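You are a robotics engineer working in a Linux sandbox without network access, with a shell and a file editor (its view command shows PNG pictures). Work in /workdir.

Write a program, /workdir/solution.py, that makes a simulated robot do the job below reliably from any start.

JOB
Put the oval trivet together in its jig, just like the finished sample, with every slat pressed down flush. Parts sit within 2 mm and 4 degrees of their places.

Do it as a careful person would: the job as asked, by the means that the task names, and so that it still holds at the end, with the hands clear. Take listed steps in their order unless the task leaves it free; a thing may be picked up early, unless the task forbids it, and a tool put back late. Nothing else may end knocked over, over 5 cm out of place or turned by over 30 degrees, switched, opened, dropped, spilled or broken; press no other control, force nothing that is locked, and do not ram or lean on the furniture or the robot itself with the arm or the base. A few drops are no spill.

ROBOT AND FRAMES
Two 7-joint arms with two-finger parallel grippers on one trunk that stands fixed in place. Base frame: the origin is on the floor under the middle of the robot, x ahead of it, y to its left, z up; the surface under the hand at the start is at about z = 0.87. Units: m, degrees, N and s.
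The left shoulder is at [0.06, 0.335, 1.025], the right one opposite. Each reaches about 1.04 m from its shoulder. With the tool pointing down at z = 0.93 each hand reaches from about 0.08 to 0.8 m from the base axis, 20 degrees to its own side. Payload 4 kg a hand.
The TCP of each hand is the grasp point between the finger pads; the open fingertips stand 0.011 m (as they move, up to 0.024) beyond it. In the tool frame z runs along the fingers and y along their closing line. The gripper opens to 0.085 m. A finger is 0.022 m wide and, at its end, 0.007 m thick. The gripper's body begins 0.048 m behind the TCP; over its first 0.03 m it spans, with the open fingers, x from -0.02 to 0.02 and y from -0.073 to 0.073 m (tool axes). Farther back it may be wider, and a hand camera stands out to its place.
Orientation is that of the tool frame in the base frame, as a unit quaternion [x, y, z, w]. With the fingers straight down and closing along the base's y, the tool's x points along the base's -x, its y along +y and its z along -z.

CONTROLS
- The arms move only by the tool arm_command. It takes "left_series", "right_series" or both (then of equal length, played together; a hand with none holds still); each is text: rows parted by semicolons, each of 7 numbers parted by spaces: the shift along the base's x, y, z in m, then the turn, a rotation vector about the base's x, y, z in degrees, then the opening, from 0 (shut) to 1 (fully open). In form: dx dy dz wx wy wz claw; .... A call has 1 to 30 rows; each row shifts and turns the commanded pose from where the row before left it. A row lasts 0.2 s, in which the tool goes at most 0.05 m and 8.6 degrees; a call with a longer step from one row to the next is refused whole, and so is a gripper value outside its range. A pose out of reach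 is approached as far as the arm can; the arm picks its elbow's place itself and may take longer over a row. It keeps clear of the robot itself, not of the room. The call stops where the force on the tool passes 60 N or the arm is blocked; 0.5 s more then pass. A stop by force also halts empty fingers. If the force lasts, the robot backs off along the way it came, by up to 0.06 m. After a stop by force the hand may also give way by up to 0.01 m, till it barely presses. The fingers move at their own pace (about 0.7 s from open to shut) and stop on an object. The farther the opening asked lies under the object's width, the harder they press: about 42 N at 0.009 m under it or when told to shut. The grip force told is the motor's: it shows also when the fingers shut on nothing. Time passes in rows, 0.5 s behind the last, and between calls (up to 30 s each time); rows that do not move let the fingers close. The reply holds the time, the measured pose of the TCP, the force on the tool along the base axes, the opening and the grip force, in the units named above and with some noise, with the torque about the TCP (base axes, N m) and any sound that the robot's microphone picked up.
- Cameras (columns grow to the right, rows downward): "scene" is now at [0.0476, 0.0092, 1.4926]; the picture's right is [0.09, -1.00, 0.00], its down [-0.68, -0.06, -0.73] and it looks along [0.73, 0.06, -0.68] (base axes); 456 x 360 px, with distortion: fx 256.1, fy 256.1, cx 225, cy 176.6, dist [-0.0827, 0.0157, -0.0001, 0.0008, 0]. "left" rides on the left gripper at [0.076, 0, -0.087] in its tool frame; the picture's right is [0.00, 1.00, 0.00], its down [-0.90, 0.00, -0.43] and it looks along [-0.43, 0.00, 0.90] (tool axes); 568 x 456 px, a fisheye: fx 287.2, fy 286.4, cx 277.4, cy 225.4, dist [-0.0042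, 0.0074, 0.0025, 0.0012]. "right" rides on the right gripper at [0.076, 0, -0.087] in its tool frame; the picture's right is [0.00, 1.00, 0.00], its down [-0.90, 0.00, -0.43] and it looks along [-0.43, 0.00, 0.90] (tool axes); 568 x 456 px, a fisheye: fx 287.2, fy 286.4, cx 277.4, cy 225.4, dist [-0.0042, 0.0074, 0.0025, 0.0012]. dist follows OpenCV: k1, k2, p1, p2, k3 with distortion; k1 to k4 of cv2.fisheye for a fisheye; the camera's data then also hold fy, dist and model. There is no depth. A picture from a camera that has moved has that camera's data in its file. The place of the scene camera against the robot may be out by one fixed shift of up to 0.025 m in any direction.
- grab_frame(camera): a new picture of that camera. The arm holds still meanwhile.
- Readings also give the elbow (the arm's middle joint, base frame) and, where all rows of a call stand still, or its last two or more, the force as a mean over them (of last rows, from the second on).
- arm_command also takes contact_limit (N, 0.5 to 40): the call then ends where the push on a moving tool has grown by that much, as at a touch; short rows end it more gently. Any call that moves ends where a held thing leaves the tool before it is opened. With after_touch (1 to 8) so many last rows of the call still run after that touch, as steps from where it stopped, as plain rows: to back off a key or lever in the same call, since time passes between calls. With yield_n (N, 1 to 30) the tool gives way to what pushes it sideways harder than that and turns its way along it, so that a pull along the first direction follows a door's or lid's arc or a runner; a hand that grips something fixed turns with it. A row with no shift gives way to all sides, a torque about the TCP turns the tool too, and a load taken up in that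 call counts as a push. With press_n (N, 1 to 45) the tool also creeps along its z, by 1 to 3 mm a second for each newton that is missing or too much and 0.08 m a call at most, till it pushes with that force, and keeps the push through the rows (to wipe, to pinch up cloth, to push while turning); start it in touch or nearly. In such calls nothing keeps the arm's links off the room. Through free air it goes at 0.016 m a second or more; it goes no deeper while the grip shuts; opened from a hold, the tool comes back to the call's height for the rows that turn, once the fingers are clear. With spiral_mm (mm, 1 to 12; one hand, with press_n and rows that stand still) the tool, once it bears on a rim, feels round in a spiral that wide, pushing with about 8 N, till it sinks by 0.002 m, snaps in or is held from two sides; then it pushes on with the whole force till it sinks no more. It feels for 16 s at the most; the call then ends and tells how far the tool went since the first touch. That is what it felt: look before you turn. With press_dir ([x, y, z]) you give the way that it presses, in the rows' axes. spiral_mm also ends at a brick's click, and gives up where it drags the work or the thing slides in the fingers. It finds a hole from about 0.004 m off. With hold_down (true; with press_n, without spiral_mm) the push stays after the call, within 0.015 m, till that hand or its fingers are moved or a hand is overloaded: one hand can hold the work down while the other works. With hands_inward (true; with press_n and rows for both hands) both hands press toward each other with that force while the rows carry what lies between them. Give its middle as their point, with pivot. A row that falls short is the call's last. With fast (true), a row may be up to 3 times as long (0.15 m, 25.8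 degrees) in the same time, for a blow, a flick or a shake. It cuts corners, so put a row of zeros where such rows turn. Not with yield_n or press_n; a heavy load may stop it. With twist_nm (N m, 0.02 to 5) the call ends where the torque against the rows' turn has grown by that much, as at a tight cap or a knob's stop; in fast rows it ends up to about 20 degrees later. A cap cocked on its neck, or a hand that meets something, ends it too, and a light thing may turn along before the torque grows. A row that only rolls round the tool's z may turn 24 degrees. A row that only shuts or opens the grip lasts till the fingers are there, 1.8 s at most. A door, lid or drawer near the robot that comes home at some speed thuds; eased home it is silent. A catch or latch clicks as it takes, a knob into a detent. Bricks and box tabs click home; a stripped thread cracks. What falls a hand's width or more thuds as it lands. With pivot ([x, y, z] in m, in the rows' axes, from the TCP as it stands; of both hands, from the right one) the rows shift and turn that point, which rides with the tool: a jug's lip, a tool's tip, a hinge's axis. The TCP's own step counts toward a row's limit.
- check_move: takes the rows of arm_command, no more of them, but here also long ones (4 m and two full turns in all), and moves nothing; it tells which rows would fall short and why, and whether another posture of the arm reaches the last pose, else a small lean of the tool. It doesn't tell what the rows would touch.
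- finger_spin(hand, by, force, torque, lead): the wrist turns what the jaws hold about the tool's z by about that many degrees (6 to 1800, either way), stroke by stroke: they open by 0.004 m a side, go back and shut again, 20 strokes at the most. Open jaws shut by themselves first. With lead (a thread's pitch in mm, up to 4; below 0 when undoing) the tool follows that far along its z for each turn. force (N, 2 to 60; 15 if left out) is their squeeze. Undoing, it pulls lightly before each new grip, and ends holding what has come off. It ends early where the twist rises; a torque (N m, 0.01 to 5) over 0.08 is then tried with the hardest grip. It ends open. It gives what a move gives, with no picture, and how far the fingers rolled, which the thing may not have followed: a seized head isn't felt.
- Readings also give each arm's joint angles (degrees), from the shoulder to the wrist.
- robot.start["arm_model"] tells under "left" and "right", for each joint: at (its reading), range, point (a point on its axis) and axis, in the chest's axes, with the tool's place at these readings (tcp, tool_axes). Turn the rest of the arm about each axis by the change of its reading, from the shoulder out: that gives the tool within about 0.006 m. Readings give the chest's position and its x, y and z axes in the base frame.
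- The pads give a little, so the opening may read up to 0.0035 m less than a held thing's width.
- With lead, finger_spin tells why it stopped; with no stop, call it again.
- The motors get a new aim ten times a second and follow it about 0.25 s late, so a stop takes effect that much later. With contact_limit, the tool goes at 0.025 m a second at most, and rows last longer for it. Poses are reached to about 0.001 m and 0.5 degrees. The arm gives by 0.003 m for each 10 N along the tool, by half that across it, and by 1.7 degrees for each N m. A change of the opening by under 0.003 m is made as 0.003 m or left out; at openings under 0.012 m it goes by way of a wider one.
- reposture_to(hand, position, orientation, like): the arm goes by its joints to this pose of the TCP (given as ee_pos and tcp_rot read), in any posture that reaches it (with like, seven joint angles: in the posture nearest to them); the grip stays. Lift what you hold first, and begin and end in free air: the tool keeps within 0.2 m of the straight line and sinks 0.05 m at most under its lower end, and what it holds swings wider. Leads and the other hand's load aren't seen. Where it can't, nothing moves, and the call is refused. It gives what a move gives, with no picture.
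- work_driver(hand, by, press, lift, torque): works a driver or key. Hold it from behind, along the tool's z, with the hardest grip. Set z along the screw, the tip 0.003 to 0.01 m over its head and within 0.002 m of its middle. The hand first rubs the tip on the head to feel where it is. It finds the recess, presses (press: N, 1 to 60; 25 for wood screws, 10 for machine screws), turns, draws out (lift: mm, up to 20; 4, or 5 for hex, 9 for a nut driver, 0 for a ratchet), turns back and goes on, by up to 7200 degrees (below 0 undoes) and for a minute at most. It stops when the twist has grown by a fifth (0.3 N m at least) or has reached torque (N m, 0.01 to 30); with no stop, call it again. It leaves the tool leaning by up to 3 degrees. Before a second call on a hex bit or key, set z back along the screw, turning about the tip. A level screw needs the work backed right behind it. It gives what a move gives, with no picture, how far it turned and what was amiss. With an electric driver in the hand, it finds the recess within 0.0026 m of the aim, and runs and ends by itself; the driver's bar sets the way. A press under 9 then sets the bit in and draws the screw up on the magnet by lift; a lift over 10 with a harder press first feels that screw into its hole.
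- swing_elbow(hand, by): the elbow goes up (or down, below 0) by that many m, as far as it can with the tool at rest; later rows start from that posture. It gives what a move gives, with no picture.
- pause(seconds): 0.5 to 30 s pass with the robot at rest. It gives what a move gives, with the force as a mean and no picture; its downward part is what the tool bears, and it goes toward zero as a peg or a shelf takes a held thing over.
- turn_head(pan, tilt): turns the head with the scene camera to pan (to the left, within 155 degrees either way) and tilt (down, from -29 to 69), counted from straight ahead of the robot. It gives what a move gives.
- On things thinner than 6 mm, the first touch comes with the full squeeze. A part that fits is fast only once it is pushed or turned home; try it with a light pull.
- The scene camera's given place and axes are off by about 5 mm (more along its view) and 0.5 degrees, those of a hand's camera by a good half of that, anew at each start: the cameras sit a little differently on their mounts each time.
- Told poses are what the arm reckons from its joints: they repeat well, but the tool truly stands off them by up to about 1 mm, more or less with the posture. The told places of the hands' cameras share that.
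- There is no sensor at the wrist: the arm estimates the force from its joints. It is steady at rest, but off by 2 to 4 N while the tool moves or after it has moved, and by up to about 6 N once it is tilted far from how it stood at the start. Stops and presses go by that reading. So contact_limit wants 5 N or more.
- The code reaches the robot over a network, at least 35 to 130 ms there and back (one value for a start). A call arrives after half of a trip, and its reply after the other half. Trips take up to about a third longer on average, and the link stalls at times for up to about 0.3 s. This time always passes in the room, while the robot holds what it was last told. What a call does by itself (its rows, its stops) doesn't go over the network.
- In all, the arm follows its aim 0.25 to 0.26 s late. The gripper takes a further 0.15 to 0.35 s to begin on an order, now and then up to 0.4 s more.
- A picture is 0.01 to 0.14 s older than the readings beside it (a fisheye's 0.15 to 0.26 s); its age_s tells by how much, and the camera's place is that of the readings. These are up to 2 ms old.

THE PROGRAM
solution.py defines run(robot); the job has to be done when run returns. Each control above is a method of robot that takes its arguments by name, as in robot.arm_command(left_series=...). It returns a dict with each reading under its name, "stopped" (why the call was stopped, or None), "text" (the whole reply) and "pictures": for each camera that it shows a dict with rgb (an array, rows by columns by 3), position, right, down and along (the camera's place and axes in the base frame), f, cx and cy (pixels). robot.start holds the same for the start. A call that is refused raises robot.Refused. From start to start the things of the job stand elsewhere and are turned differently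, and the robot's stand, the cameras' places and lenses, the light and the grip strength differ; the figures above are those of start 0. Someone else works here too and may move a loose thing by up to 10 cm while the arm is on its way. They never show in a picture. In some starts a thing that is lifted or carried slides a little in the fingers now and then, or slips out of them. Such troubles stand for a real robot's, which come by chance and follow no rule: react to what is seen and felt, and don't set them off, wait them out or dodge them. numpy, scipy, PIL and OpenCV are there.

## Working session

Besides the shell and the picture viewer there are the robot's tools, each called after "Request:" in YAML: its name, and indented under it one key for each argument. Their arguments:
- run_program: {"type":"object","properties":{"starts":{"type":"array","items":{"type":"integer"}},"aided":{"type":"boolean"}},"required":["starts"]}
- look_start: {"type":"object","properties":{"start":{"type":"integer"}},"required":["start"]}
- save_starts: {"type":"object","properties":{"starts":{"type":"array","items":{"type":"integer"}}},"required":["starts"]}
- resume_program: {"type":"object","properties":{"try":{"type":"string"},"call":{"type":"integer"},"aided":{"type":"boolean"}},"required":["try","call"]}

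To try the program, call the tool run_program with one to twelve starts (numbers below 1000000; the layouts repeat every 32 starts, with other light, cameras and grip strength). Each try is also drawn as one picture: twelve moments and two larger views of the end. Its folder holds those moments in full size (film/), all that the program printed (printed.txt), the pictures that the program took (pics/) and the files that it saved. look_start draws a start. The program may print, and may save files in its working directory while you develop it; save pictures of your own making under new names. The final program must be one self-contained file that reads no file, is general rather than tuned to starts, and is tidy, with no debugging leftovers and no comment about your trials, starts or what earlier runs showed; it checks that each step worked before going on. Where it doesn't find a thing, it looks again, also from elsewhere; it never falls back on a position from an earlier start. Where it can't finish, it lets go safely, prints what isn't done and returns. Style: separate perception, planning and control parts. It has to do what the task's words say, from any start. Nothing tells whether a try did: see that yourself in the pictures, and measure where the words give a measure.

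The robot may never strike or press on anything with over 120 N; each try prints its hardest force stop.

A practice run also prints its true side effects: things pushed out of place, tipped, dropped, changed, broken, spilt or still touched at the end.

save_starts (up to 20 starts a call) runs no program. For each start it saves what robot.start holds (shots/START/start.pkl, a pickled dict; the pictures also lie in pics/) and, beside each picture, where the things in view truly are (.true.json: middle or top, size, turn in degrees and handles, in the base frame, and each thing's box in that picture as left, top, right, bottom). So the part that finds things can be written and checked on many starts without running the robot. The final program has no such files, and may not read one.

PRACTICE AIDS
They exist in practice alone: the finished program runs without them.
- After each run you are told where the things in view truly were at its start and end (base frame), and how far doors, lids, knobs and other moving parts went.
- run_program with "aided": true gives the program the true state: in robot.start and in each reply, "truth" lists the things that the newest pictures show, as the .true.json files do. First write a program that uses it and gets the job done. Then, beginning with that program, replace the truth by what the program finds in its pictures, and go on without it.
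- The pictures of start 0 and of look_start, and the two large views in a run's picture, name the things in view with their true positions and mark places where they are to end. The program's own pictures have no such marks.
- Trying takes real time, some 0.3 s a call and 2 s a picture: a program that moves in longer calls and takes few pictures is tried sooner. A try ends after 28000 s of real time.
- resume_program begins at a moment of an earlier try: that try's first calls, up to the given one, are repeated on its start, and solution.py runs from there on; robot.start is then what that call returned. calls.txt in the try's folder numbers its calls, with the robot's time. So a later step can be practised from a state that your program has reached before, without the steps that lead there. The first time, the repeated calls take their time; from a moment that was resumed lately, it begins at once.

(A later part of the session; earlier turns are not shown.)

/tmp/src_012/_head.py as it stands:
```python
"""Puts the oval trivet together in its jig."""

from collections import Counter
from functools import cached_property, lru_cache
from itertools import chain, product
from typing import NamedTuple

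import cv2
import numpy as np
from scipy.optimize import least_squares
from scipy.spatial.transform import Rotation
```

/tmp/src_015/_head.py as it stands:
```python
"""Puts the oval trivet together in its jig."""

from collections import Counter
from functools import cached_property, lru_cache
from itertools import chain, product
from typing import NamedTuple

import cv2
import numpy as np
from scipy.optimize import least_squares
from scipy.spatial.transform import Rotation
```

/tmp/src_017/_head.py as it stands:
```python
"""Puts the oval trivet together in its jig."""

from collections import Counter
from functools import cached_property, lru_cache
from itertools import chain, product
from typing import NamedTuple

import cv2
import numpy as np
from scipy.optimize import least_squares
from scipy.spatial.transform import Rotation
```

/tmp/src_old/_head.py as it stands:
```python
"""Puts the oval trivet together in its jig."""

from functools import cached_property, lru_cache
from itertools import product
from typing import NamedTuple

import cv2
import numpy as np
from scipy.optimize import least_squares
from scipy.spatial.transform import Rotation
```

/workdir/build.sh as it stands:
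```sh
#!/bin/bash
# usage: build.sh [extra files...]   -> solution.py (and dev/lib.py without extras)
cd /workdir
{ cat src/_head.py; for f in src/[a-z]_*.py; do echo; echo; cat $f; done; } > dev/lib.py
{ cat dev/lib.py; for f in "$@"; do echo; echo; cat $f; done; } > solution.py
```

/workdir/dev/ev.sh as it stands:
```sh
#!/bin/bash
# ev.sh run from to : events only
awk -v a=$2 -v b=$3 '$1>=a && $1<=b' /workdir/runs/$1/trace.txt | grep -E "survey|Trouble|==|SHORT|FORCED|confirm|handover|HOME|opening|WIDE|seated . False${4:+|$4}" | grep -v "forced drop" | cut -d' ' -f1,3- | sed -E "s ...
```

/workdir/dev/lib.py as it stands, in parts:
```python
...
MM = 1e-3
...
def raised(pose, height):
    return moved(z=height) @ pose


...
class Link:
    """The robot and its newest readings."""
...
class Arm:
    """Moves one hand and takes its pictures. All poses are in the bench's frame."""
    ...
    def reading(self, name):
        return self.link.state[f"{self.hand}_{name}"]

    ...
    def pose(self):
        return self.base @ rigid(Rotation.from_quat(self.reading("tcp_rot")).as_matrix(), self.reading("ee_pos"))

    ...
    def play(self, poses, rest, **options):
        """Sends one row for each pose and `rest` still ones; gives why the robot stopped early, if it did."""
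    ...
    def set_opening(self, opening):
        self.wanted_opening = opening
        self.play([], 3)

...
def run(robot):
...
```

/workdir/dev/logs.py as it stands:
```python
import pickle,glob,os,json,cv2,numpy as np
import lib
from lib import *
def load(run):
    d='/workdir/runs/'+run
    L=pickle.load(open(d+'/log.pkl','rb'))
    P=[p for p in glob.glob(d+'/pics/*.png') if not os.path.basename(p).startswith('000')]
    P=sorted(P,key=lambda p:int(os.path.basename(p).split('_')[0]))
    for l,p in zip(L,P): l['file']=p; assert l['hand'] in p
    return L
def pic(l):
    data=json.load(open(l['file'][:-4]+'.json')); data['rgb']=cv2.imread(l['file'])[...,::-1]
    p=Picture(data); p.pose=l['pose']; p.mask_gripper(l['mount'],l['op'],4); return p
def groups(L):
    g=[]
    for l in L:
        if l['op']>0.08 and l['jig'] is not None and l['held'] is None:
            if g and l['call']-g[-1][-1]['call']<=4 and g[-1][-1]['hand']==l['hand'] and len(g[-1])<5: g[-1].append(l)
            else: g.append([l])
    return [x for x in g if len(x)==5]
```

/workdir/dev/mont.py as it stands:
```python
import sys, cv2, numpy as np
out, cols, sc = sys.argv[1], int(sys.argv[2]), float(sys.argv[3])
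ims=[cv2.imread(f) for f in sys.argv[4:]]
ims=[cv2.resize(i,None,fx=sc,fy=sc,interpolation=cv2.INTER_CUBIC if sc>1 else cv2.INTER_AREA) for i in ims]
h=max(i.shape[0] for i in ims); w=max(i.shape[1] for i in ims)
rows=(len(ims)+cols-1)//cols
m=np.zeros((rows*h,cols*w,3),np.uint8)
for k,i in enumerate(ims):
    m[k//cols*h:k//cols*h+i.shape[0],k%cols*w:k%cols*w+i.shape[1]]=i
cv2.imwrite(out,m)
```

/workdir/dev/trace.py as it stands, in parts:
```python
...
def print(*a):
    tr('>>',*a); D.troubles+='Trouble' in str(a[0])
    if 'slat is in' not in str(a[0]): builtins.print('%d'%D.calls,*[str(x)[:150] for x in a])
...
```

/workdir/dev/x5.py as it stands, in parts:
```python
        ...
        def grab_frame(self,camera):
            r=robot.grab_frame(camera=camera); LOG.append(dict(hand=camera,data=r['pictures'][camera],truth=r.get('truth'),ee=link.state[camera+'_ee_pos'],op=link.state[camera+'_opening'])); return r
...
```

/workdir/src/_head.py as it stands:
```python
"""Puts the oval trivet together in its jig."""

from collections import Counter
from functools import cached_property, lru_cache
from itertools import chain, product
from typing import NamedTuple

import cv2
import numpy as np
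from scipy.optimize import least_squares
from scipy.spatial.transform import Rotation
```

```bash
cd /workdir/dev; cat > pc.py <<'E'
# pc.py run out call call ... : montage of the pictures at those calls
from logs import *
import sys,subprocess
L=load(sys.argv[1]); F=[]
for c in map(int,sys.argv[3:]):
    l=min(L,key=lambda l:abs(l['call']-c)); F.append(l['file'])
    for t in l['truth'] or []:
        if 'slat' in t['name'] and t.get('tilt',0)>2: print(l['call'],t['name'],t['centre'],{k:v for k,v in t.items() if k in('tilt','yaw','foot_top_z','axis','up')})
subprocess.run(['python3','mont.py',sys.argv[2],'3','0.9']+F)
E
python3 pc.py 020_start14 /tmp/m.png 264 407 988 1030 1067 1089; python3 -c "
from logs import *
L=load('020_start14'); print([t for t in L[-1]['truth'] if 'slat' in t['name']][0])"
```

```text
264 long maple trivet slat [0.613, 0.058, 0.904] {'yaw': -90.0, 'tilt': 121, 'foot_top_z': [0.893, 0.916]}
407 short maple trivet slat [0.584, 0.208, 0.897] {'yaw': 93.0, 'tilt': 90, 'foot_top_z': [0.879, 0.914]}
988 short maple trivet slat [0.593, 0.05, 0.902] {'yaw': 90.0, 'tilt': 3, 'foot_top_z': [0.89, 0.915]}
988 padauk trivet slat [0.667, -0.27, 0.891] {'yaw': -4.0, 'tilt': 90, 'foot_top_z': [0.885, 0.897]}
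988 short walnut trivet slat [0.66, -0.292, 0.893] {'yaw': -3.0, 'tilt': 38, 'foot_top_z': [0.879, 0.907]}
1030 short maple trivet slat [0.593, 0.05, 0.902] {'yaw': 90.0, 'tilt': 3, 'foot_top_z': [0.89, 0.915]}
1030 padauk trivet slat [0.666, -0.266, 0.89] {'yaw': -2.0, 'tilt': 123, 'foot_top_z': [0.879, 0.902]}
1030 short walnut trivet slat [0.659, -0.288, 0.891] {'yaw': -1.0, 'tilt': 58, 'foot_top_z': [0.879, 0.902]}
1067 short maple trivet slat [0.593, 0.05, 0.902] {'yaw': 90.0, 'tilt': 3, 'foot_top_z': [0.89, 0.915]}
1067 padauk trivet slat [0.666, -0.266, 0.89] {'yaw': -2.0, 'tilt': 123, 'foot_top_z': [0.879, 0.902]}
1067 short walnut trivet slat [0.659, -0.288, 0.891] {'yaw': -1.0, 'tilt': 58, 'foot_top_z': [0.879, 0.902]}
1089 short maple trivet slat [0.593, 0.05, 0.902] {'yaw': 90.0, 'tilt': 3, 'foot_top_z': [0.89, 0.915]}
1089 padauk trivet slat [0.667, -0.265, 0.891] {'yaw': 6.0, 'tilt': 107, 'foot_top_z': [0.879, 0.902]}
1089 short walnut trivet slat [0.662, -0.289, 0.892] {'yaw': 3.0, 'tilt': 51, 'foot_top_z': [0.879, 0.906]}
{'name': 'short maple trivet slat', 'centre': [0.592, 0.05, 0.902], 'size': [0.176, 0.012, 0.024], 'yaw': 90.0, 'tilt': 2, 'foot_top_z': [0.89, 0.914]}
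```

View /tmp/m.png

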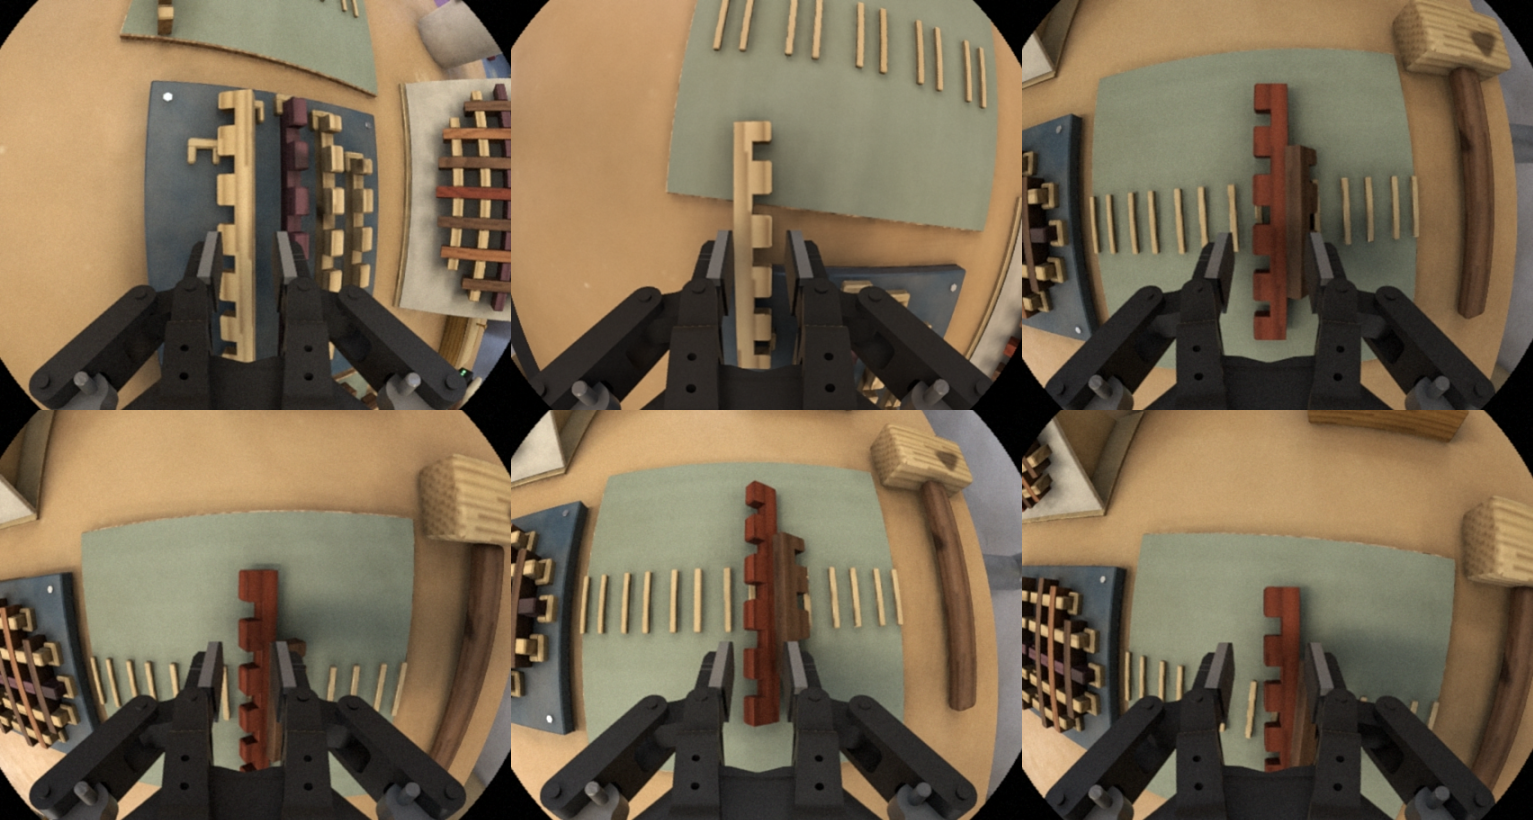

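```bash
cd /workdir; dev/ev.sh 020_start13 262 520 | grep -v "confirm True (0.9"; echo; dev/ev.sh 020_start6 160 330 | grep -v "confirm True (0.9"
```

```text
265 == padauk right t 17 l 25 r 0 op 26 c 0.6 from [615.1 -304.3 891.1] to 5
271 confirm True (0.88 1.00 118) [-0 -0.4 -0.2 0 0 0] true-est [-0.1 -0.3 0.1]
276 FORCED DROP carry 7 11
291 survey [609.7 0.9] new ['padauk [610 -12 914] h0 q0'] 
291 == padauk right t 17 l 35 r 0 op 26 c 0.2 from [610.2 -12.3 914.5] to 5
294 confirm True (1.00 1.00 108) [-0.1 -0.8 0.1 -0 -0 0.1] true-est [-0.1 0.1 -0.5]
302 !! right in row 2 (right hand): the held thing left the tool
317 survey [612.2 11.5] new [] missing ['padauk']
328 survey [610.1 0.4] new [] missing ['padauk']
339 survey [409.9 150.2] new ['padauk [621 -11 931] h178 q0'] 
339 == padauk left t 17 l 35 r 0 op 26 c 0.2 from [621.4 -10.7 931.3] to 5
341 confirm True (1.00 1.00 100) [-0.1 -0.6 0 0 -0 0.6] true-est [0.4 -0 0.8]
348 held (0.60 0.00 52) WIDE [0.9 -0.6 -4.6 0 -14 -0.1] true-est [-0.2 0 -0.3]
348 !! jig is not where it was.
366 seated 4 False (0.12 0.16 738) [0.5 -0.7 3.1]
377 survey [610.1 0.4] new ['short maple [439 -68 893] h1 q0'] 
377 == short maple left t 17 l 25 r 0 op 26 c 0.4 from [438.9 -67.7 893.3] to 4
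383 confirm False (0.53 0.69 154) [0.7 -0.8 0.2 -0.1 -0.1 -0.6] true-est [0.1 -1.3 -0.3]
383 !! short maple slat is not where it was.
400 survey [438.9 -67.7] True gone ['padauk'] new ['padauk [450 1 897] h90 q0'] missing ['short maple']
411 survey [410.2 -149.8] new [] missing ['short maple']
425 survey [610.1 0.4] new ['short maple [439 -69 893] h1 q0'] 
425 == short maple left t 17 l 15 r 0 op 26 c 0.9 from [438.5 -69.1 892.8] to 4
432 confirm True (0.89 0.81 152) [1.7 -0.4 -0.4 0 -0 -0.2] true-est [-1.2 0.4 0.5]
460 == padauk left t 17 l 35 r 0 op 26 c 0.7 from [450.1 0.7 897.4] to 5
466 confirm False (0.01 0.00 108) [0 -2.3 -0 0 0 -0.2] true-est [11.3 -44.1 13.9]
466 !! padauk slat is not where it was.
477 survey [450.1 0.7] new ['padauk [494 14 912] h1 q0'] 
477 == padauk right t 17 l 35 r 0 op 26 c 0.3 from [494.4 14.3 911.7] to 5
482 confirm True (1.00 1.00 106) [0.4 0.2 -0.1 -0 -0 -0.1] true-est [-0.9 -0.4 -1.6]
489 !! right in row 5 (right hand): the held thing left the tool
503 survey [607.4 10.6] new [] missing ['padauk']
516 survey [610.1 0.4] new [] missing ['padauk']

162 confirm True (0.86 0.69 166) [-0.4 0.1 0.2 0.1 0 0.1] true-est [0.3 -0.5 -0.2]
167 FORCED DROP carry 3 11
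182 survey [643.3 99.8] new ['long maple [614 266 899] h86 q0'] 
182 == long maple left t 17 l 25 r 0 op 26 c 0.1 from [614 266.4 898.9] to 1
185 confirm True (0.71 0.82 175) [-0.1 0.1 -0.3 0.2 0 0.1] true-est [-0.3 -4.4 2.8]
190 opening 0.0152
190 !! long maple slat is not between the fingers.
198 == long maple right t 17 l 25 r 0 op 26 c 0.1 from [449.3 100.7 882] to 1
206 confirm True (0.73 0.76 188) [-0.2 -1.5 0.3 -0 0.1 0.6] true-est [0.5 -0.2 -0.3]
212 !! jig is not where it was.
233 == long maple right t 17 l 25 r 0 op 26 c 0.1 from [450.4 100.7 882] to 1
239 confirm True (0.81 0.79 190) [0.3 0.4 0.2 -0 0.1 -0.2] true-est [-0 -0 -0.2]
246 FORCED DROP carry 2 8
263 survey [637.7 101.5] new ['long maple [672 451 896] h89 q0'] 
263 == long maple left t 17 l 15 r 18 op 26 c 2.8 from [672.3 451.3 896.2] to 1
267 confirm True (0.73 0.53 213) [2.2 1.5 -0.9 0.1 0.3 0] true-est [1.5 -2 -4.3]
271 FORCED DROP rise 2 8
285 survey [670.1 453.5] True gone ['long maple', 'purpleheart', 'short maple'] new ['short maple [726 416 891] h86 q0', 'purpleheart [539 405 891] h89 q0', 'long maple [589 1
285 == long maple right t 17 l 25 r 0 op 26 c 0.1 from [588.6 99.5 898.3] to 3
290 confirm True (0.69 0.81 192) [2.8 0.7 1.5 0.3 -0.1 -0.1] true-est [-0.2 5.7 5.5]
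294 SHORT [587.1 112.2 923] [-1.5 3.9 -0.9 -0.3 -0.1 0] slack 87 [29.5, 47.8, -2.8, 61.6, -21.3, 57.7, 69.3]
294 !! right arm fell short of its pose.
308 survey [588.6 99.5] new ['long maple [603 102 897] h94 q0'] 
308 == long maple right t -17 l 35 r 0 op 32 c 1.3 from [603 101.9 896.7] to 1
314 confirm True (0.71 0.85 198) [-0.1 0.1 -0 0.2 0.1 -0] true-est [-0.3 5 4.3]
317 opening 0.024
317 !! long maple slat is not between the fingers.
```

```bash
cd /workdir/dev; python3 - <<'E'
from logs import *
L=load('020_start13')
for c in (271,294,317,341,348):
    l=min(L,key=lambda l:abs(l['call']-c))
    print(l['call'],[(t['name'][:9],t['centre'],t['yaw'],t.get('tilt'),t.get('foot_top_z')) for t in l['truth'] if 'padauk' in t['name'] or 'jig' in t['name'] or ('short maple' in t['name'] and t['centre'][0]<0.6)])
E
python3 pc.py 020_start13 /tmp/m.png 289 294 315 >/dev/null; sed -n 294,303p ../runs/020_start13/calls.txt
```

```text
271 [('short map', [0.542, 0.0, 0.902], -90.0, 0, [0.89, 0.914]), ('padauk tr', [0.615, -0.305, 0.891], 0.0, 0, [0.879, 0.903])]
294 [('short map', [0.542, 0.0, 0.902], -90.0, 0, [0.89, 0.914]), ('padauk tr', [0.61, -0.013, 0.914], 0.0, 0, [0.902, 0.926]), ('trivet ji', [0.61, 0.0, 0.884], -90.0, 0, [0.87, 0.899])]
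317 [('short map', [0.557, 0.003, 0.905], -90.0, 11, [0.891, 0.918]), ('padauk tr', [0.621, -0.01, 0.932], -1.0, 12, [0.901, 0.962]), ('trivet ji', [0.626, 0.003, 0.884], -90.0, 0, [0.87, 0.899])]
341 [('short map', [0.557, 0.003, 0.905], -90.0, 11, [0.891, 0.918]), ('padauk tr', [0.621, -0.01, 0.932], -1.0, 12, [0.901, 0.962]), ('trivet ji', [0.626, 0.003, 0.884], -90.0, 0, [0.87, 0.899])]
348 [('short map', [0.549, 0.012, 0.914], -87.0, 15, [0.9, 0.928]), ('padauk tr', [0.612, 0.0, 0.945], 0.0, 15, [0.908, 0.981]), ('trivet ji', [0.63, 0.002, 0.884], -90.0, 0, [0.87, 0.899])]
294 547.1 s grab_frame
295 549.0 s arm_command
296 551.0 s arm_command
297 552.9 s arm_command
298 554.7 s arm_command
299 555.9 s arm_command
300 557.1 s arm_command
301 558.3 s arm_command
302 559.2 s arm_command
303 561.0 s arm_command
```

View /tmp/m.png

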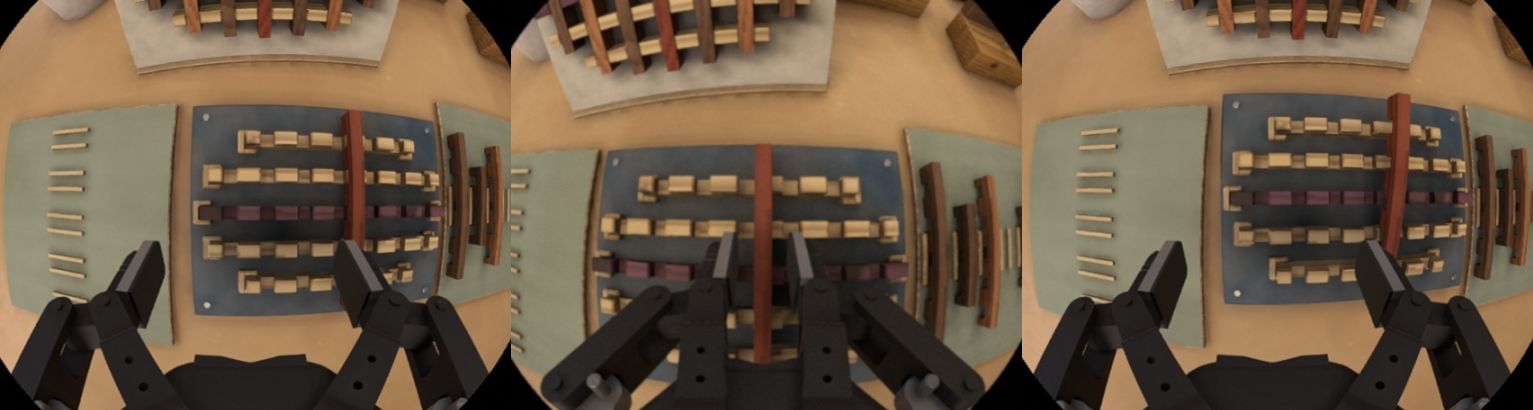

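```bash
cd /workdir; cat > /tmp/x.py <<'E'
def run(robot):
    link=Link(robot); arm=Arm(link,'right'); arm.wanted_opening=0.0
    p0=arm.pose
    def say(t,look=False):
        T=''
        if look: T=[(t['name'][:7],t['centre'],t.get('tilt')) for t in robot.grab_frame(camera='right')['truth'] if 'padauk' in t['name'] or 'jig' in t['name'] or ('short maple' in t['name'] and t['centre'][0]<0.6)]
        print(t,((arm.pose[:3,3]-p0[:3,3])*1000).round(1),arm.reading('ft_force'),round(arm.opening*1000,1),T)
    print(p0[:3,3]); say('start',True)
    arm.set_opening(0.0); say('shut',True)
    for i in range(9):
        arm.play([raised(arm.pose,2.5*MM)],2); say('up',i%3==2)
E
./build.sh /tmp/x.py
```

```text
(no output)
```

Request:
resume_program:
  try: "020_start13"
  call: 297
  aided: true

```text
start 13: the program ran to its end; ended at 565 s after 15 calls; force stops 0; side effects: trivet cross3 is still touched; picture: runs/021_start13/film.png
truly, at the start (base frame, m): short maple trivet slat middle [0.49, 0.313, 0.891], turned -92.0 degrees; purpleheart trivet slat middle [0.542, 0.311, 0.891], turned -92.0 degrees; long maple trivet slat middle [0.594, 0.309, 0.891], turned -92.0 degrees; short maple trivet slat middle [0.646, 0.307, 0.891], turned -92.0 degrees; long maple trivet slat middle [0.698, 0.305, 0.891], turned -92.0 degrees; long walnut trivet slat middle [0.615, -0.179, 0.891], turned 0.0 degrees; short walnut trivet slat middle [0.615, -0.221, 0.891], turned 0.0 degrees; cherry trivet slat middle [0.615, -0.263, 0.891], turned 0.0 degrees; padauk trivet slat middle [0.615, -0.305, 0.891], turned 0.0 degrees; short walnut trivet slat middle [0.615, -0.347, 0.891], turned 0.0 degrees; long walnut trivet slat middle [0.615, -0.389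, 0.891], turned 0.0 degrees; cherry trivet slat middle [0.615, -0.431, 0.891], turned 0.0 degrees; first trivet parts board middle [0.594, 0.309, 0.877], turned -92.0 degrees; trivet jig middle [0.61, 0.0, 0.884], turned -90.0 degrees
truly, at the end (base frame, m): short maple trivet slat middle [0.542, 0.0, 0.902], turned -90.0 degrees; purpleheart trivet slat middle [0.61, 0.0, 0.902], turned -90.0 degrees; long maple trivet slat middle [0.576, 0.0, 0.902], turned -90.0 degrees; short maple trivet slat middle [0.678, 0.0, 0.902], turned 90.0 degrees; long maple trivet slat middle [0.644, 0.0, 0.902], turned 90.0 degrees; long walnut trivet slat middle [0.615, -0.179, 0.891], turned 0.0 degrees; short walnut trivet slat middle [0.615, -0.221, 0.891], turned 0.0 degrees; cherry trivet slat middle [0.615, -0.263, 0.891], turned 0.0 degrees; padauk trivet slat middle [0.607, -0.012, 0.927], turned 0.0 degrees; short walnut trivet slat middle [0.615, -0.347, 0.891], turned 0.0 degrees; long walnut trivet slat middle [0.615, -0.389, 0.891], turned 0.0 degrees; cherry trivet slat middle [0.615, -0.431, 0.891], turned 0.0 degrees; trivet jig middle [0.61, 0.0, 0.884], turned -90.0 degrees; finished sample middle [0.859, 0.074, 0.99], turned -87.0 degrees; first trivet parts board middle [0.594, 0.309, 0.877], turned -92.0 degrees; second trivet parts board middle [0.615, -0.305, 0.877], turned -90.0 degrees
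[ 0.6186 -0.0125  0.9408]
start [0. 0. 0.] [-0.3, 2.6, -2.2] 12.0 [('short m', [0.542, 0.0, 0.902], 0), ('padauk ', [0.61, -0.012, 0.914], 0), ('trivet ', [0.61, 0.0, 0.884], 0)]
shut [0. 0. 0.] [-0.3, 2.6, -2.1] 12.0 [('short m', [0.542, 0.0, 0.902], 0), ('padauk ', [0.61, -0.012, 0.914], 0), ('trivet ', [0.61, 0.0, 0.884], 0)]
up [-0.2 -0.3  1.3] [-1.4, 2.1, -4.9] 12.0 
up [-0.6 -0.5  4. ] [-5.8, 3.5, -5.0] 12.0 
up [-0.9 -0.3  6.2] [-6.7, 0.4, -5.8] 12.0 [('short m', [0.542, 0.0, 0.902], 0), ('padauk ', [0.61, -0.013, 0.919], 4), ('trivet ', [0.61, 0.0, 0.884], 0)]
up [-1.4 -0.3  8.3] [-5.0, 1.1, -6.3] 12.0 
up [-2.  -0.1 10. ] [-6.6, 0.6, -8.4] 12.0 
up [-2.2 -0.4 11.6] [-7.0, -0.5, -10.5] 12.0 [('short m', [0.542, 0.0, 0.902], 1), ('padauk ', [0.609, -0.013, 0.923], 7), ('trivet ', [0.61, 0.0, 0.884], 0)]
up [-2.9 -0.4 13.1] [-7.6, -0.3, -10.2] 12.0 
up [-3.4 -0.3 15. ] [-7.8, -0.5, -9.7] 12.0 
up [-3.8 -0.1 16.8] [-8.7, 0.8, -11.9] 12.0 [('short m', [0.542, 0.0, 0.902], 3), ('padauk ', [0.607, -0.012, 0.927], 10), ('trivet ', [0.61, 0.0, 0.884], 0)]
```

```bash
cd /workdir; wc -l src/*; cat build.sh; cat dev/trace.py
```

```text
   11 src/_head.py
   94 src/a_geometry.py
  195 src/b_parts.py
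  157 src/c_fitting.py
  255 src/d_finding.py
  110 src/e_bench.py
  437 src/f_planning.py
  181 src/g_arm.py
  410 src/h_job.py
 1850 total
#!/bin/bash
# usage: build.sh [extra files...]   -> solution.py (and dev/lib.py without extras)
cd /workdir
{ cat src/_head.py; for f in src/[a-z]_*.py; do echo; echo; cat $f; done; } > dev/lib.py
{ cat dev/lib.py; for f in "$@"; do echo; echo; cat $f; done; } > solution.py
# ---- development tracer (not part of the final program)
import pickle, builtins
FORCE=0.35
np.set_printoptions(precision=1,suppress=True,linewidth=170,floatmode='fixed')
def pv(T): v=to_vector(T); return np.r_[v[:3]*1000,np.degrees(v[3:])]
class D: rep=0; troubles=0; drop=None; job=None; lines=[]; pics=[]; calls=0; goal=None; fits=[]
def tr(*a):
    D.lines.append('%d %.0fs '%(D.calls,D.link.state.get('clock',0))+' '.join(str(x) for x in a))
    open('trace.txt','a').write(D.lines[-1]+'\n')
def print(*a):
    tr('>>',*a); D.troubles+='Trouble' in str(a[0])
    if 'slat is in' not in str(a[0]): builtins.print('%d'%D.calls,*[str(x)[:150] for x in a])
def wrap_(cls,name):
    def deco(f):
        g=getattr(cls,name); setattr(cls,name,lambda self,*a,**k: f(g,self,*a,**k))
    return deco
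@wrap_(Link,'call')
def _(g,self,control,**k):
    if D.calls>1400 or D.troubles>24: builtins.print('CAP'); raise SystemExit
    if D.drop is not None and control=='arm_command' and D.job.hold and D.drop[0]==D.phase:
        key=D.job.hold.arm.hand+'_series'; rows=k[key].split('; '); n=int(D.drop[1]*(len(rows)-2)); D.drop=None
        k[key]='; '.join(r if i<n else r.rsplit(' ',1)[0]+' 0.5' for i,r in enumerate(rows)); g(self,control,**k); D.calls+=1; tr('   FORCED DROP',D.phase,n,len(rows))
        D.job.hold.arm.set_opening(0.0); raise Mishap('forced drop')
    D.link=self; D.calls+=1; self.state['truth']=None; r=g(self,control,**k)
    snd=[l[:120] for l in r.get('text','').split('\n') if any(w in l for w in ('sound','heard','thud','click'))]
    if control=='reposture_to': D.rep+=1
    for h in ('left','right'):
        if h+'_joint angles' in r and (h+'_series' in k or k.get('hand')==h):
            q=np.array(r[h+'_joint angles']); e=np.array(r[h+'_elbow'])
            if abs(q[[0,2,4,6]]).max()>170 or q[5]<-40 or abs(q[5])>116 or (abs(e[1])>0.5 and e[0]<0.26): tr('  POSTURE',h,q.round(),e*1000)
    if snd: tr('   SOUND',snd)
    if r.get('stopped') and 'sank' not in r['stopped']: tr('   STOP',r['stopped'][:200])
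    return r
@wrap_(Job,'__init__')
def _(g,self,robot): g(self,robot); D.job=self; D.link=self.arms['left'].link
@wrap_(Arm,'look')
def _(g,self):
    p=g(self); h=D.job.hold; b=D.job.bench
    D.pics.append(dict(call=D.calls,hand=self.hand,pose=p.pose,mount=self.mount,op=self.opening,truth=self.link.state.get('truth'),
        held=(h.kind.name,h.pose) if h else None,jig=b.jig if b else None,filled=[SLOTS.index(s) for s in b.filled] if b else [],loose=[(s.kind.name,s.pose) for s in b.loose] if b else []))
    pickle.dump(D.pics,open('log.pkl','wb')); return p
_fit=fit_shape
def fit_shape(*a,**k):
    f=_fit(*a,**k); D.fits.append(f); D.fits=D.fits[-30:]; return f
def fs(f): return '(%.2f %.2f %d)'%(f.support,f.detail,f.samples)
def truth_of(kind,pose):
    T=[t for t in D.link.state.get('truth') or [] if t['name'].startswith(kind.name)]
    if not T: return ''
    t=min(T,key=lambda t:np.linalg.norm(t['centre']-pose[:3,3])); return 'true-est %s'%((t['centre']-pose[:3,3])@pose[:3,:3]*1000)
@wrap_(Job,'set_up')
def _(g,self,attempt):
    g(self,attempt); tr('touch',[round(a.touch_error*1000,1) for a in self.arms.values()],'jig',pv(self.bench.jig),*[pv(a.mount@inverse(CAMERA_MOUNT)) for a in self.arms.values()])
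@wrap_(Bench,'take_in')
def _(g,self,pictures,centre,thorough):
    old=list(self.loose); g(self,pictures,centre,thorough)
    tr('survey',centre*1000,thorough,'gone',[s.kind.name for s in old if s not in self.loose],'new',['%s %s h%.0f q%d'%(s.kind.name,(s.pose[:3,3]*1000).round(),heading(s.pose),s.quarters) for s in self.loose if s not in old],'missing',[k.name for k in self.missing()])
@wrap_(Job,'carry_out')
def _(g,self,t):
    p=t.pick; D.goal=t.goal
    tr('==',p.slat.kind.name,p.hand,'tooth %.0f lean %d'%(p.grip.tooth*1000,p.grip.lean),'roll',p.roll,'op %.0f'%(p.opening*1000),'cost %.1f'%t.cost,'from',p.slat.pose[:3,3]*1000,'to',SLOTS.index(t.slot) if t.slot else t.goal[:3,3]*1000); return g(self,t)
@wrap_(Bench,'confirm')
def _(g,self,slat,picture,lenient):
    o=slat.pose; r=g(self,slat,picture,lenient); tr('  confirm',r,fs(D.fits[-1]),pv(inverse(o)@D.fits[-1].pose),truth_of(slat.kind,slat.pose)); return r
_held=sight_held
def sight_held(kind,expected,picture):
    D.fits=[]; r=_held(kind,expected,picture)
    tr('  held',fs(D.fits[0]),'WIDE' if len(D.fits)>1 else '',None if r is None else pv(inverse(expected)@r),truth_of(kind,expected if r is None else r)); return r
@wrap_(Bench,'sight_jig')
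def _(g,self,picture,held):
    o=self.jig; r=g(self,picture,held); tr('  jig ',fs(D.fits[-1]),pv(inverse(o)@D.fits[-1].pose)); return r
def after_press(self,tag):
    h=D.job.hold; t=[l.split(':')[-1] for l in self.link.state['text'].split('\n') if 'since the first' in l]
    tr('   press',tag,pv(inverse(D.goal)@h.pose)[[0,1,2,4,5]] if h else '%.1f'%((carry(self.pose,[-FINGER_WIDTH/2,0,fingertip(0)])[2]-self.touch_error-PLATE_Z-HEIGHT)*1000),'F',np.array(self.reading('ft_force')))
@wrap_(Arm,'press')
def _(g,self,force,**k): g(self,force,**k); after_press(self,'%d:'%force)
@wrap_(Arm,'feel_around')
def _(g,self,r): g(self,r); after_press(self,'S%d:'%r)
@wrap_(Job,'line_up')
def _(g,self,slot,flip,height,within):
    D.goal=g(self,slot,flip,height,within); tr('  lined',pv(inverse(raised(D.goal,height))@self.hold.pose)); return D.goal
@wrap_(Job,'check_trivet')
def _(g,self): tr('== check'); r=g(self); tr('  checked',r); return r
@wrap_(Planner,'handover')
def _(g,self,*a):
    r=g(self,*a); tr('  handover',r and ('%.1f'%r.cost,pv(r.frame),r.taker,'%.0f'%(r.grip.tooth*1000))); return r
@wrap_(Arm,'go')
def _(g,self,*w,**k):
    try: g(self,*w,**k)
    except Mishap as e:
        if 'short' in str(e): tr('  SHORT',pv(w[-1])[:3],pv(inverse(w[-1])@self.pose),'slack %.0f'%(self.reach.slack(w[-1])*1000),self.reading('joint angles'))
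        raise
@wrap_(Arm,'go_home')
def _(g,self):
    if D.calls>3: tr('  HOME',self.hand,self.joints.round())
    g(self)
@wrap_(Job,'drag')
def _(g,self,d): tr('== DRAG',d.slat.kind.name,d.hand,d.shift*1000,'%.1f'%d.cost); g(self,d)
@wrap_(Bench,'shows_seated')
def _(g,self,slot,pictures):
    r=g(self,slot,pictures); tr('  seated',SLOTS.index(slot),r,fs(D.fits[-1]),pv(inverse(self.place_of(slot))@D.fits[-1].pose)[:3]); return r
D.phase=None
@wrap_(Job,'pick')
def _(g,self,p):
    D.drop=(D.rng.choice(['rise','carry']),D.rng.uniform(0.1,1)) if D.rng.uniform()<D.p else None
    D.phase='rise'; o=Arm.rise
    D.phase=None
    def rise(arm,h): D.phase='rise'; o(arm,h)
    Arm.rise=rise
    try: g(self,p)
    finally: Arm.rise=o; D.phase=None
@wrap_(Job,'carry_to')
def _(g,self,f):
    D.phase='carry'
    try: g(self,f)
    finally: D.phase=None
@wrap_(Hold,'check')
def _(g,self):
    if not self.is_firm(): tr('  opening',self.arm.opening)
    g(self)
_run=run
def run(robot):
    key=round(float(robot.start['left_ee_pos'][0]),3),round(float(robot.start['right_ee_pos'][1]),3)
    D.rng=np.random.default_rng(int(robot.start['pictures']['scene']['rgb'].sum())); D.p=FORCE; builtins.print('key',key,D.p)
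    try: _run(robot)
    except SystemExit: pass
    T={}; builtins.print('repostures',D.rep)
    for c in ('scene','left','right'):
        for t in robot.grab_frame(camera=c).get('truth') or []:
            if 'slat' in t['name']: T[tuple(t['centre'])]=t
    if T and D.job.bench: builtins.print('tops',sorted(round(t['foot_top_z'][1]*1000-914) for t in T.values()))
```

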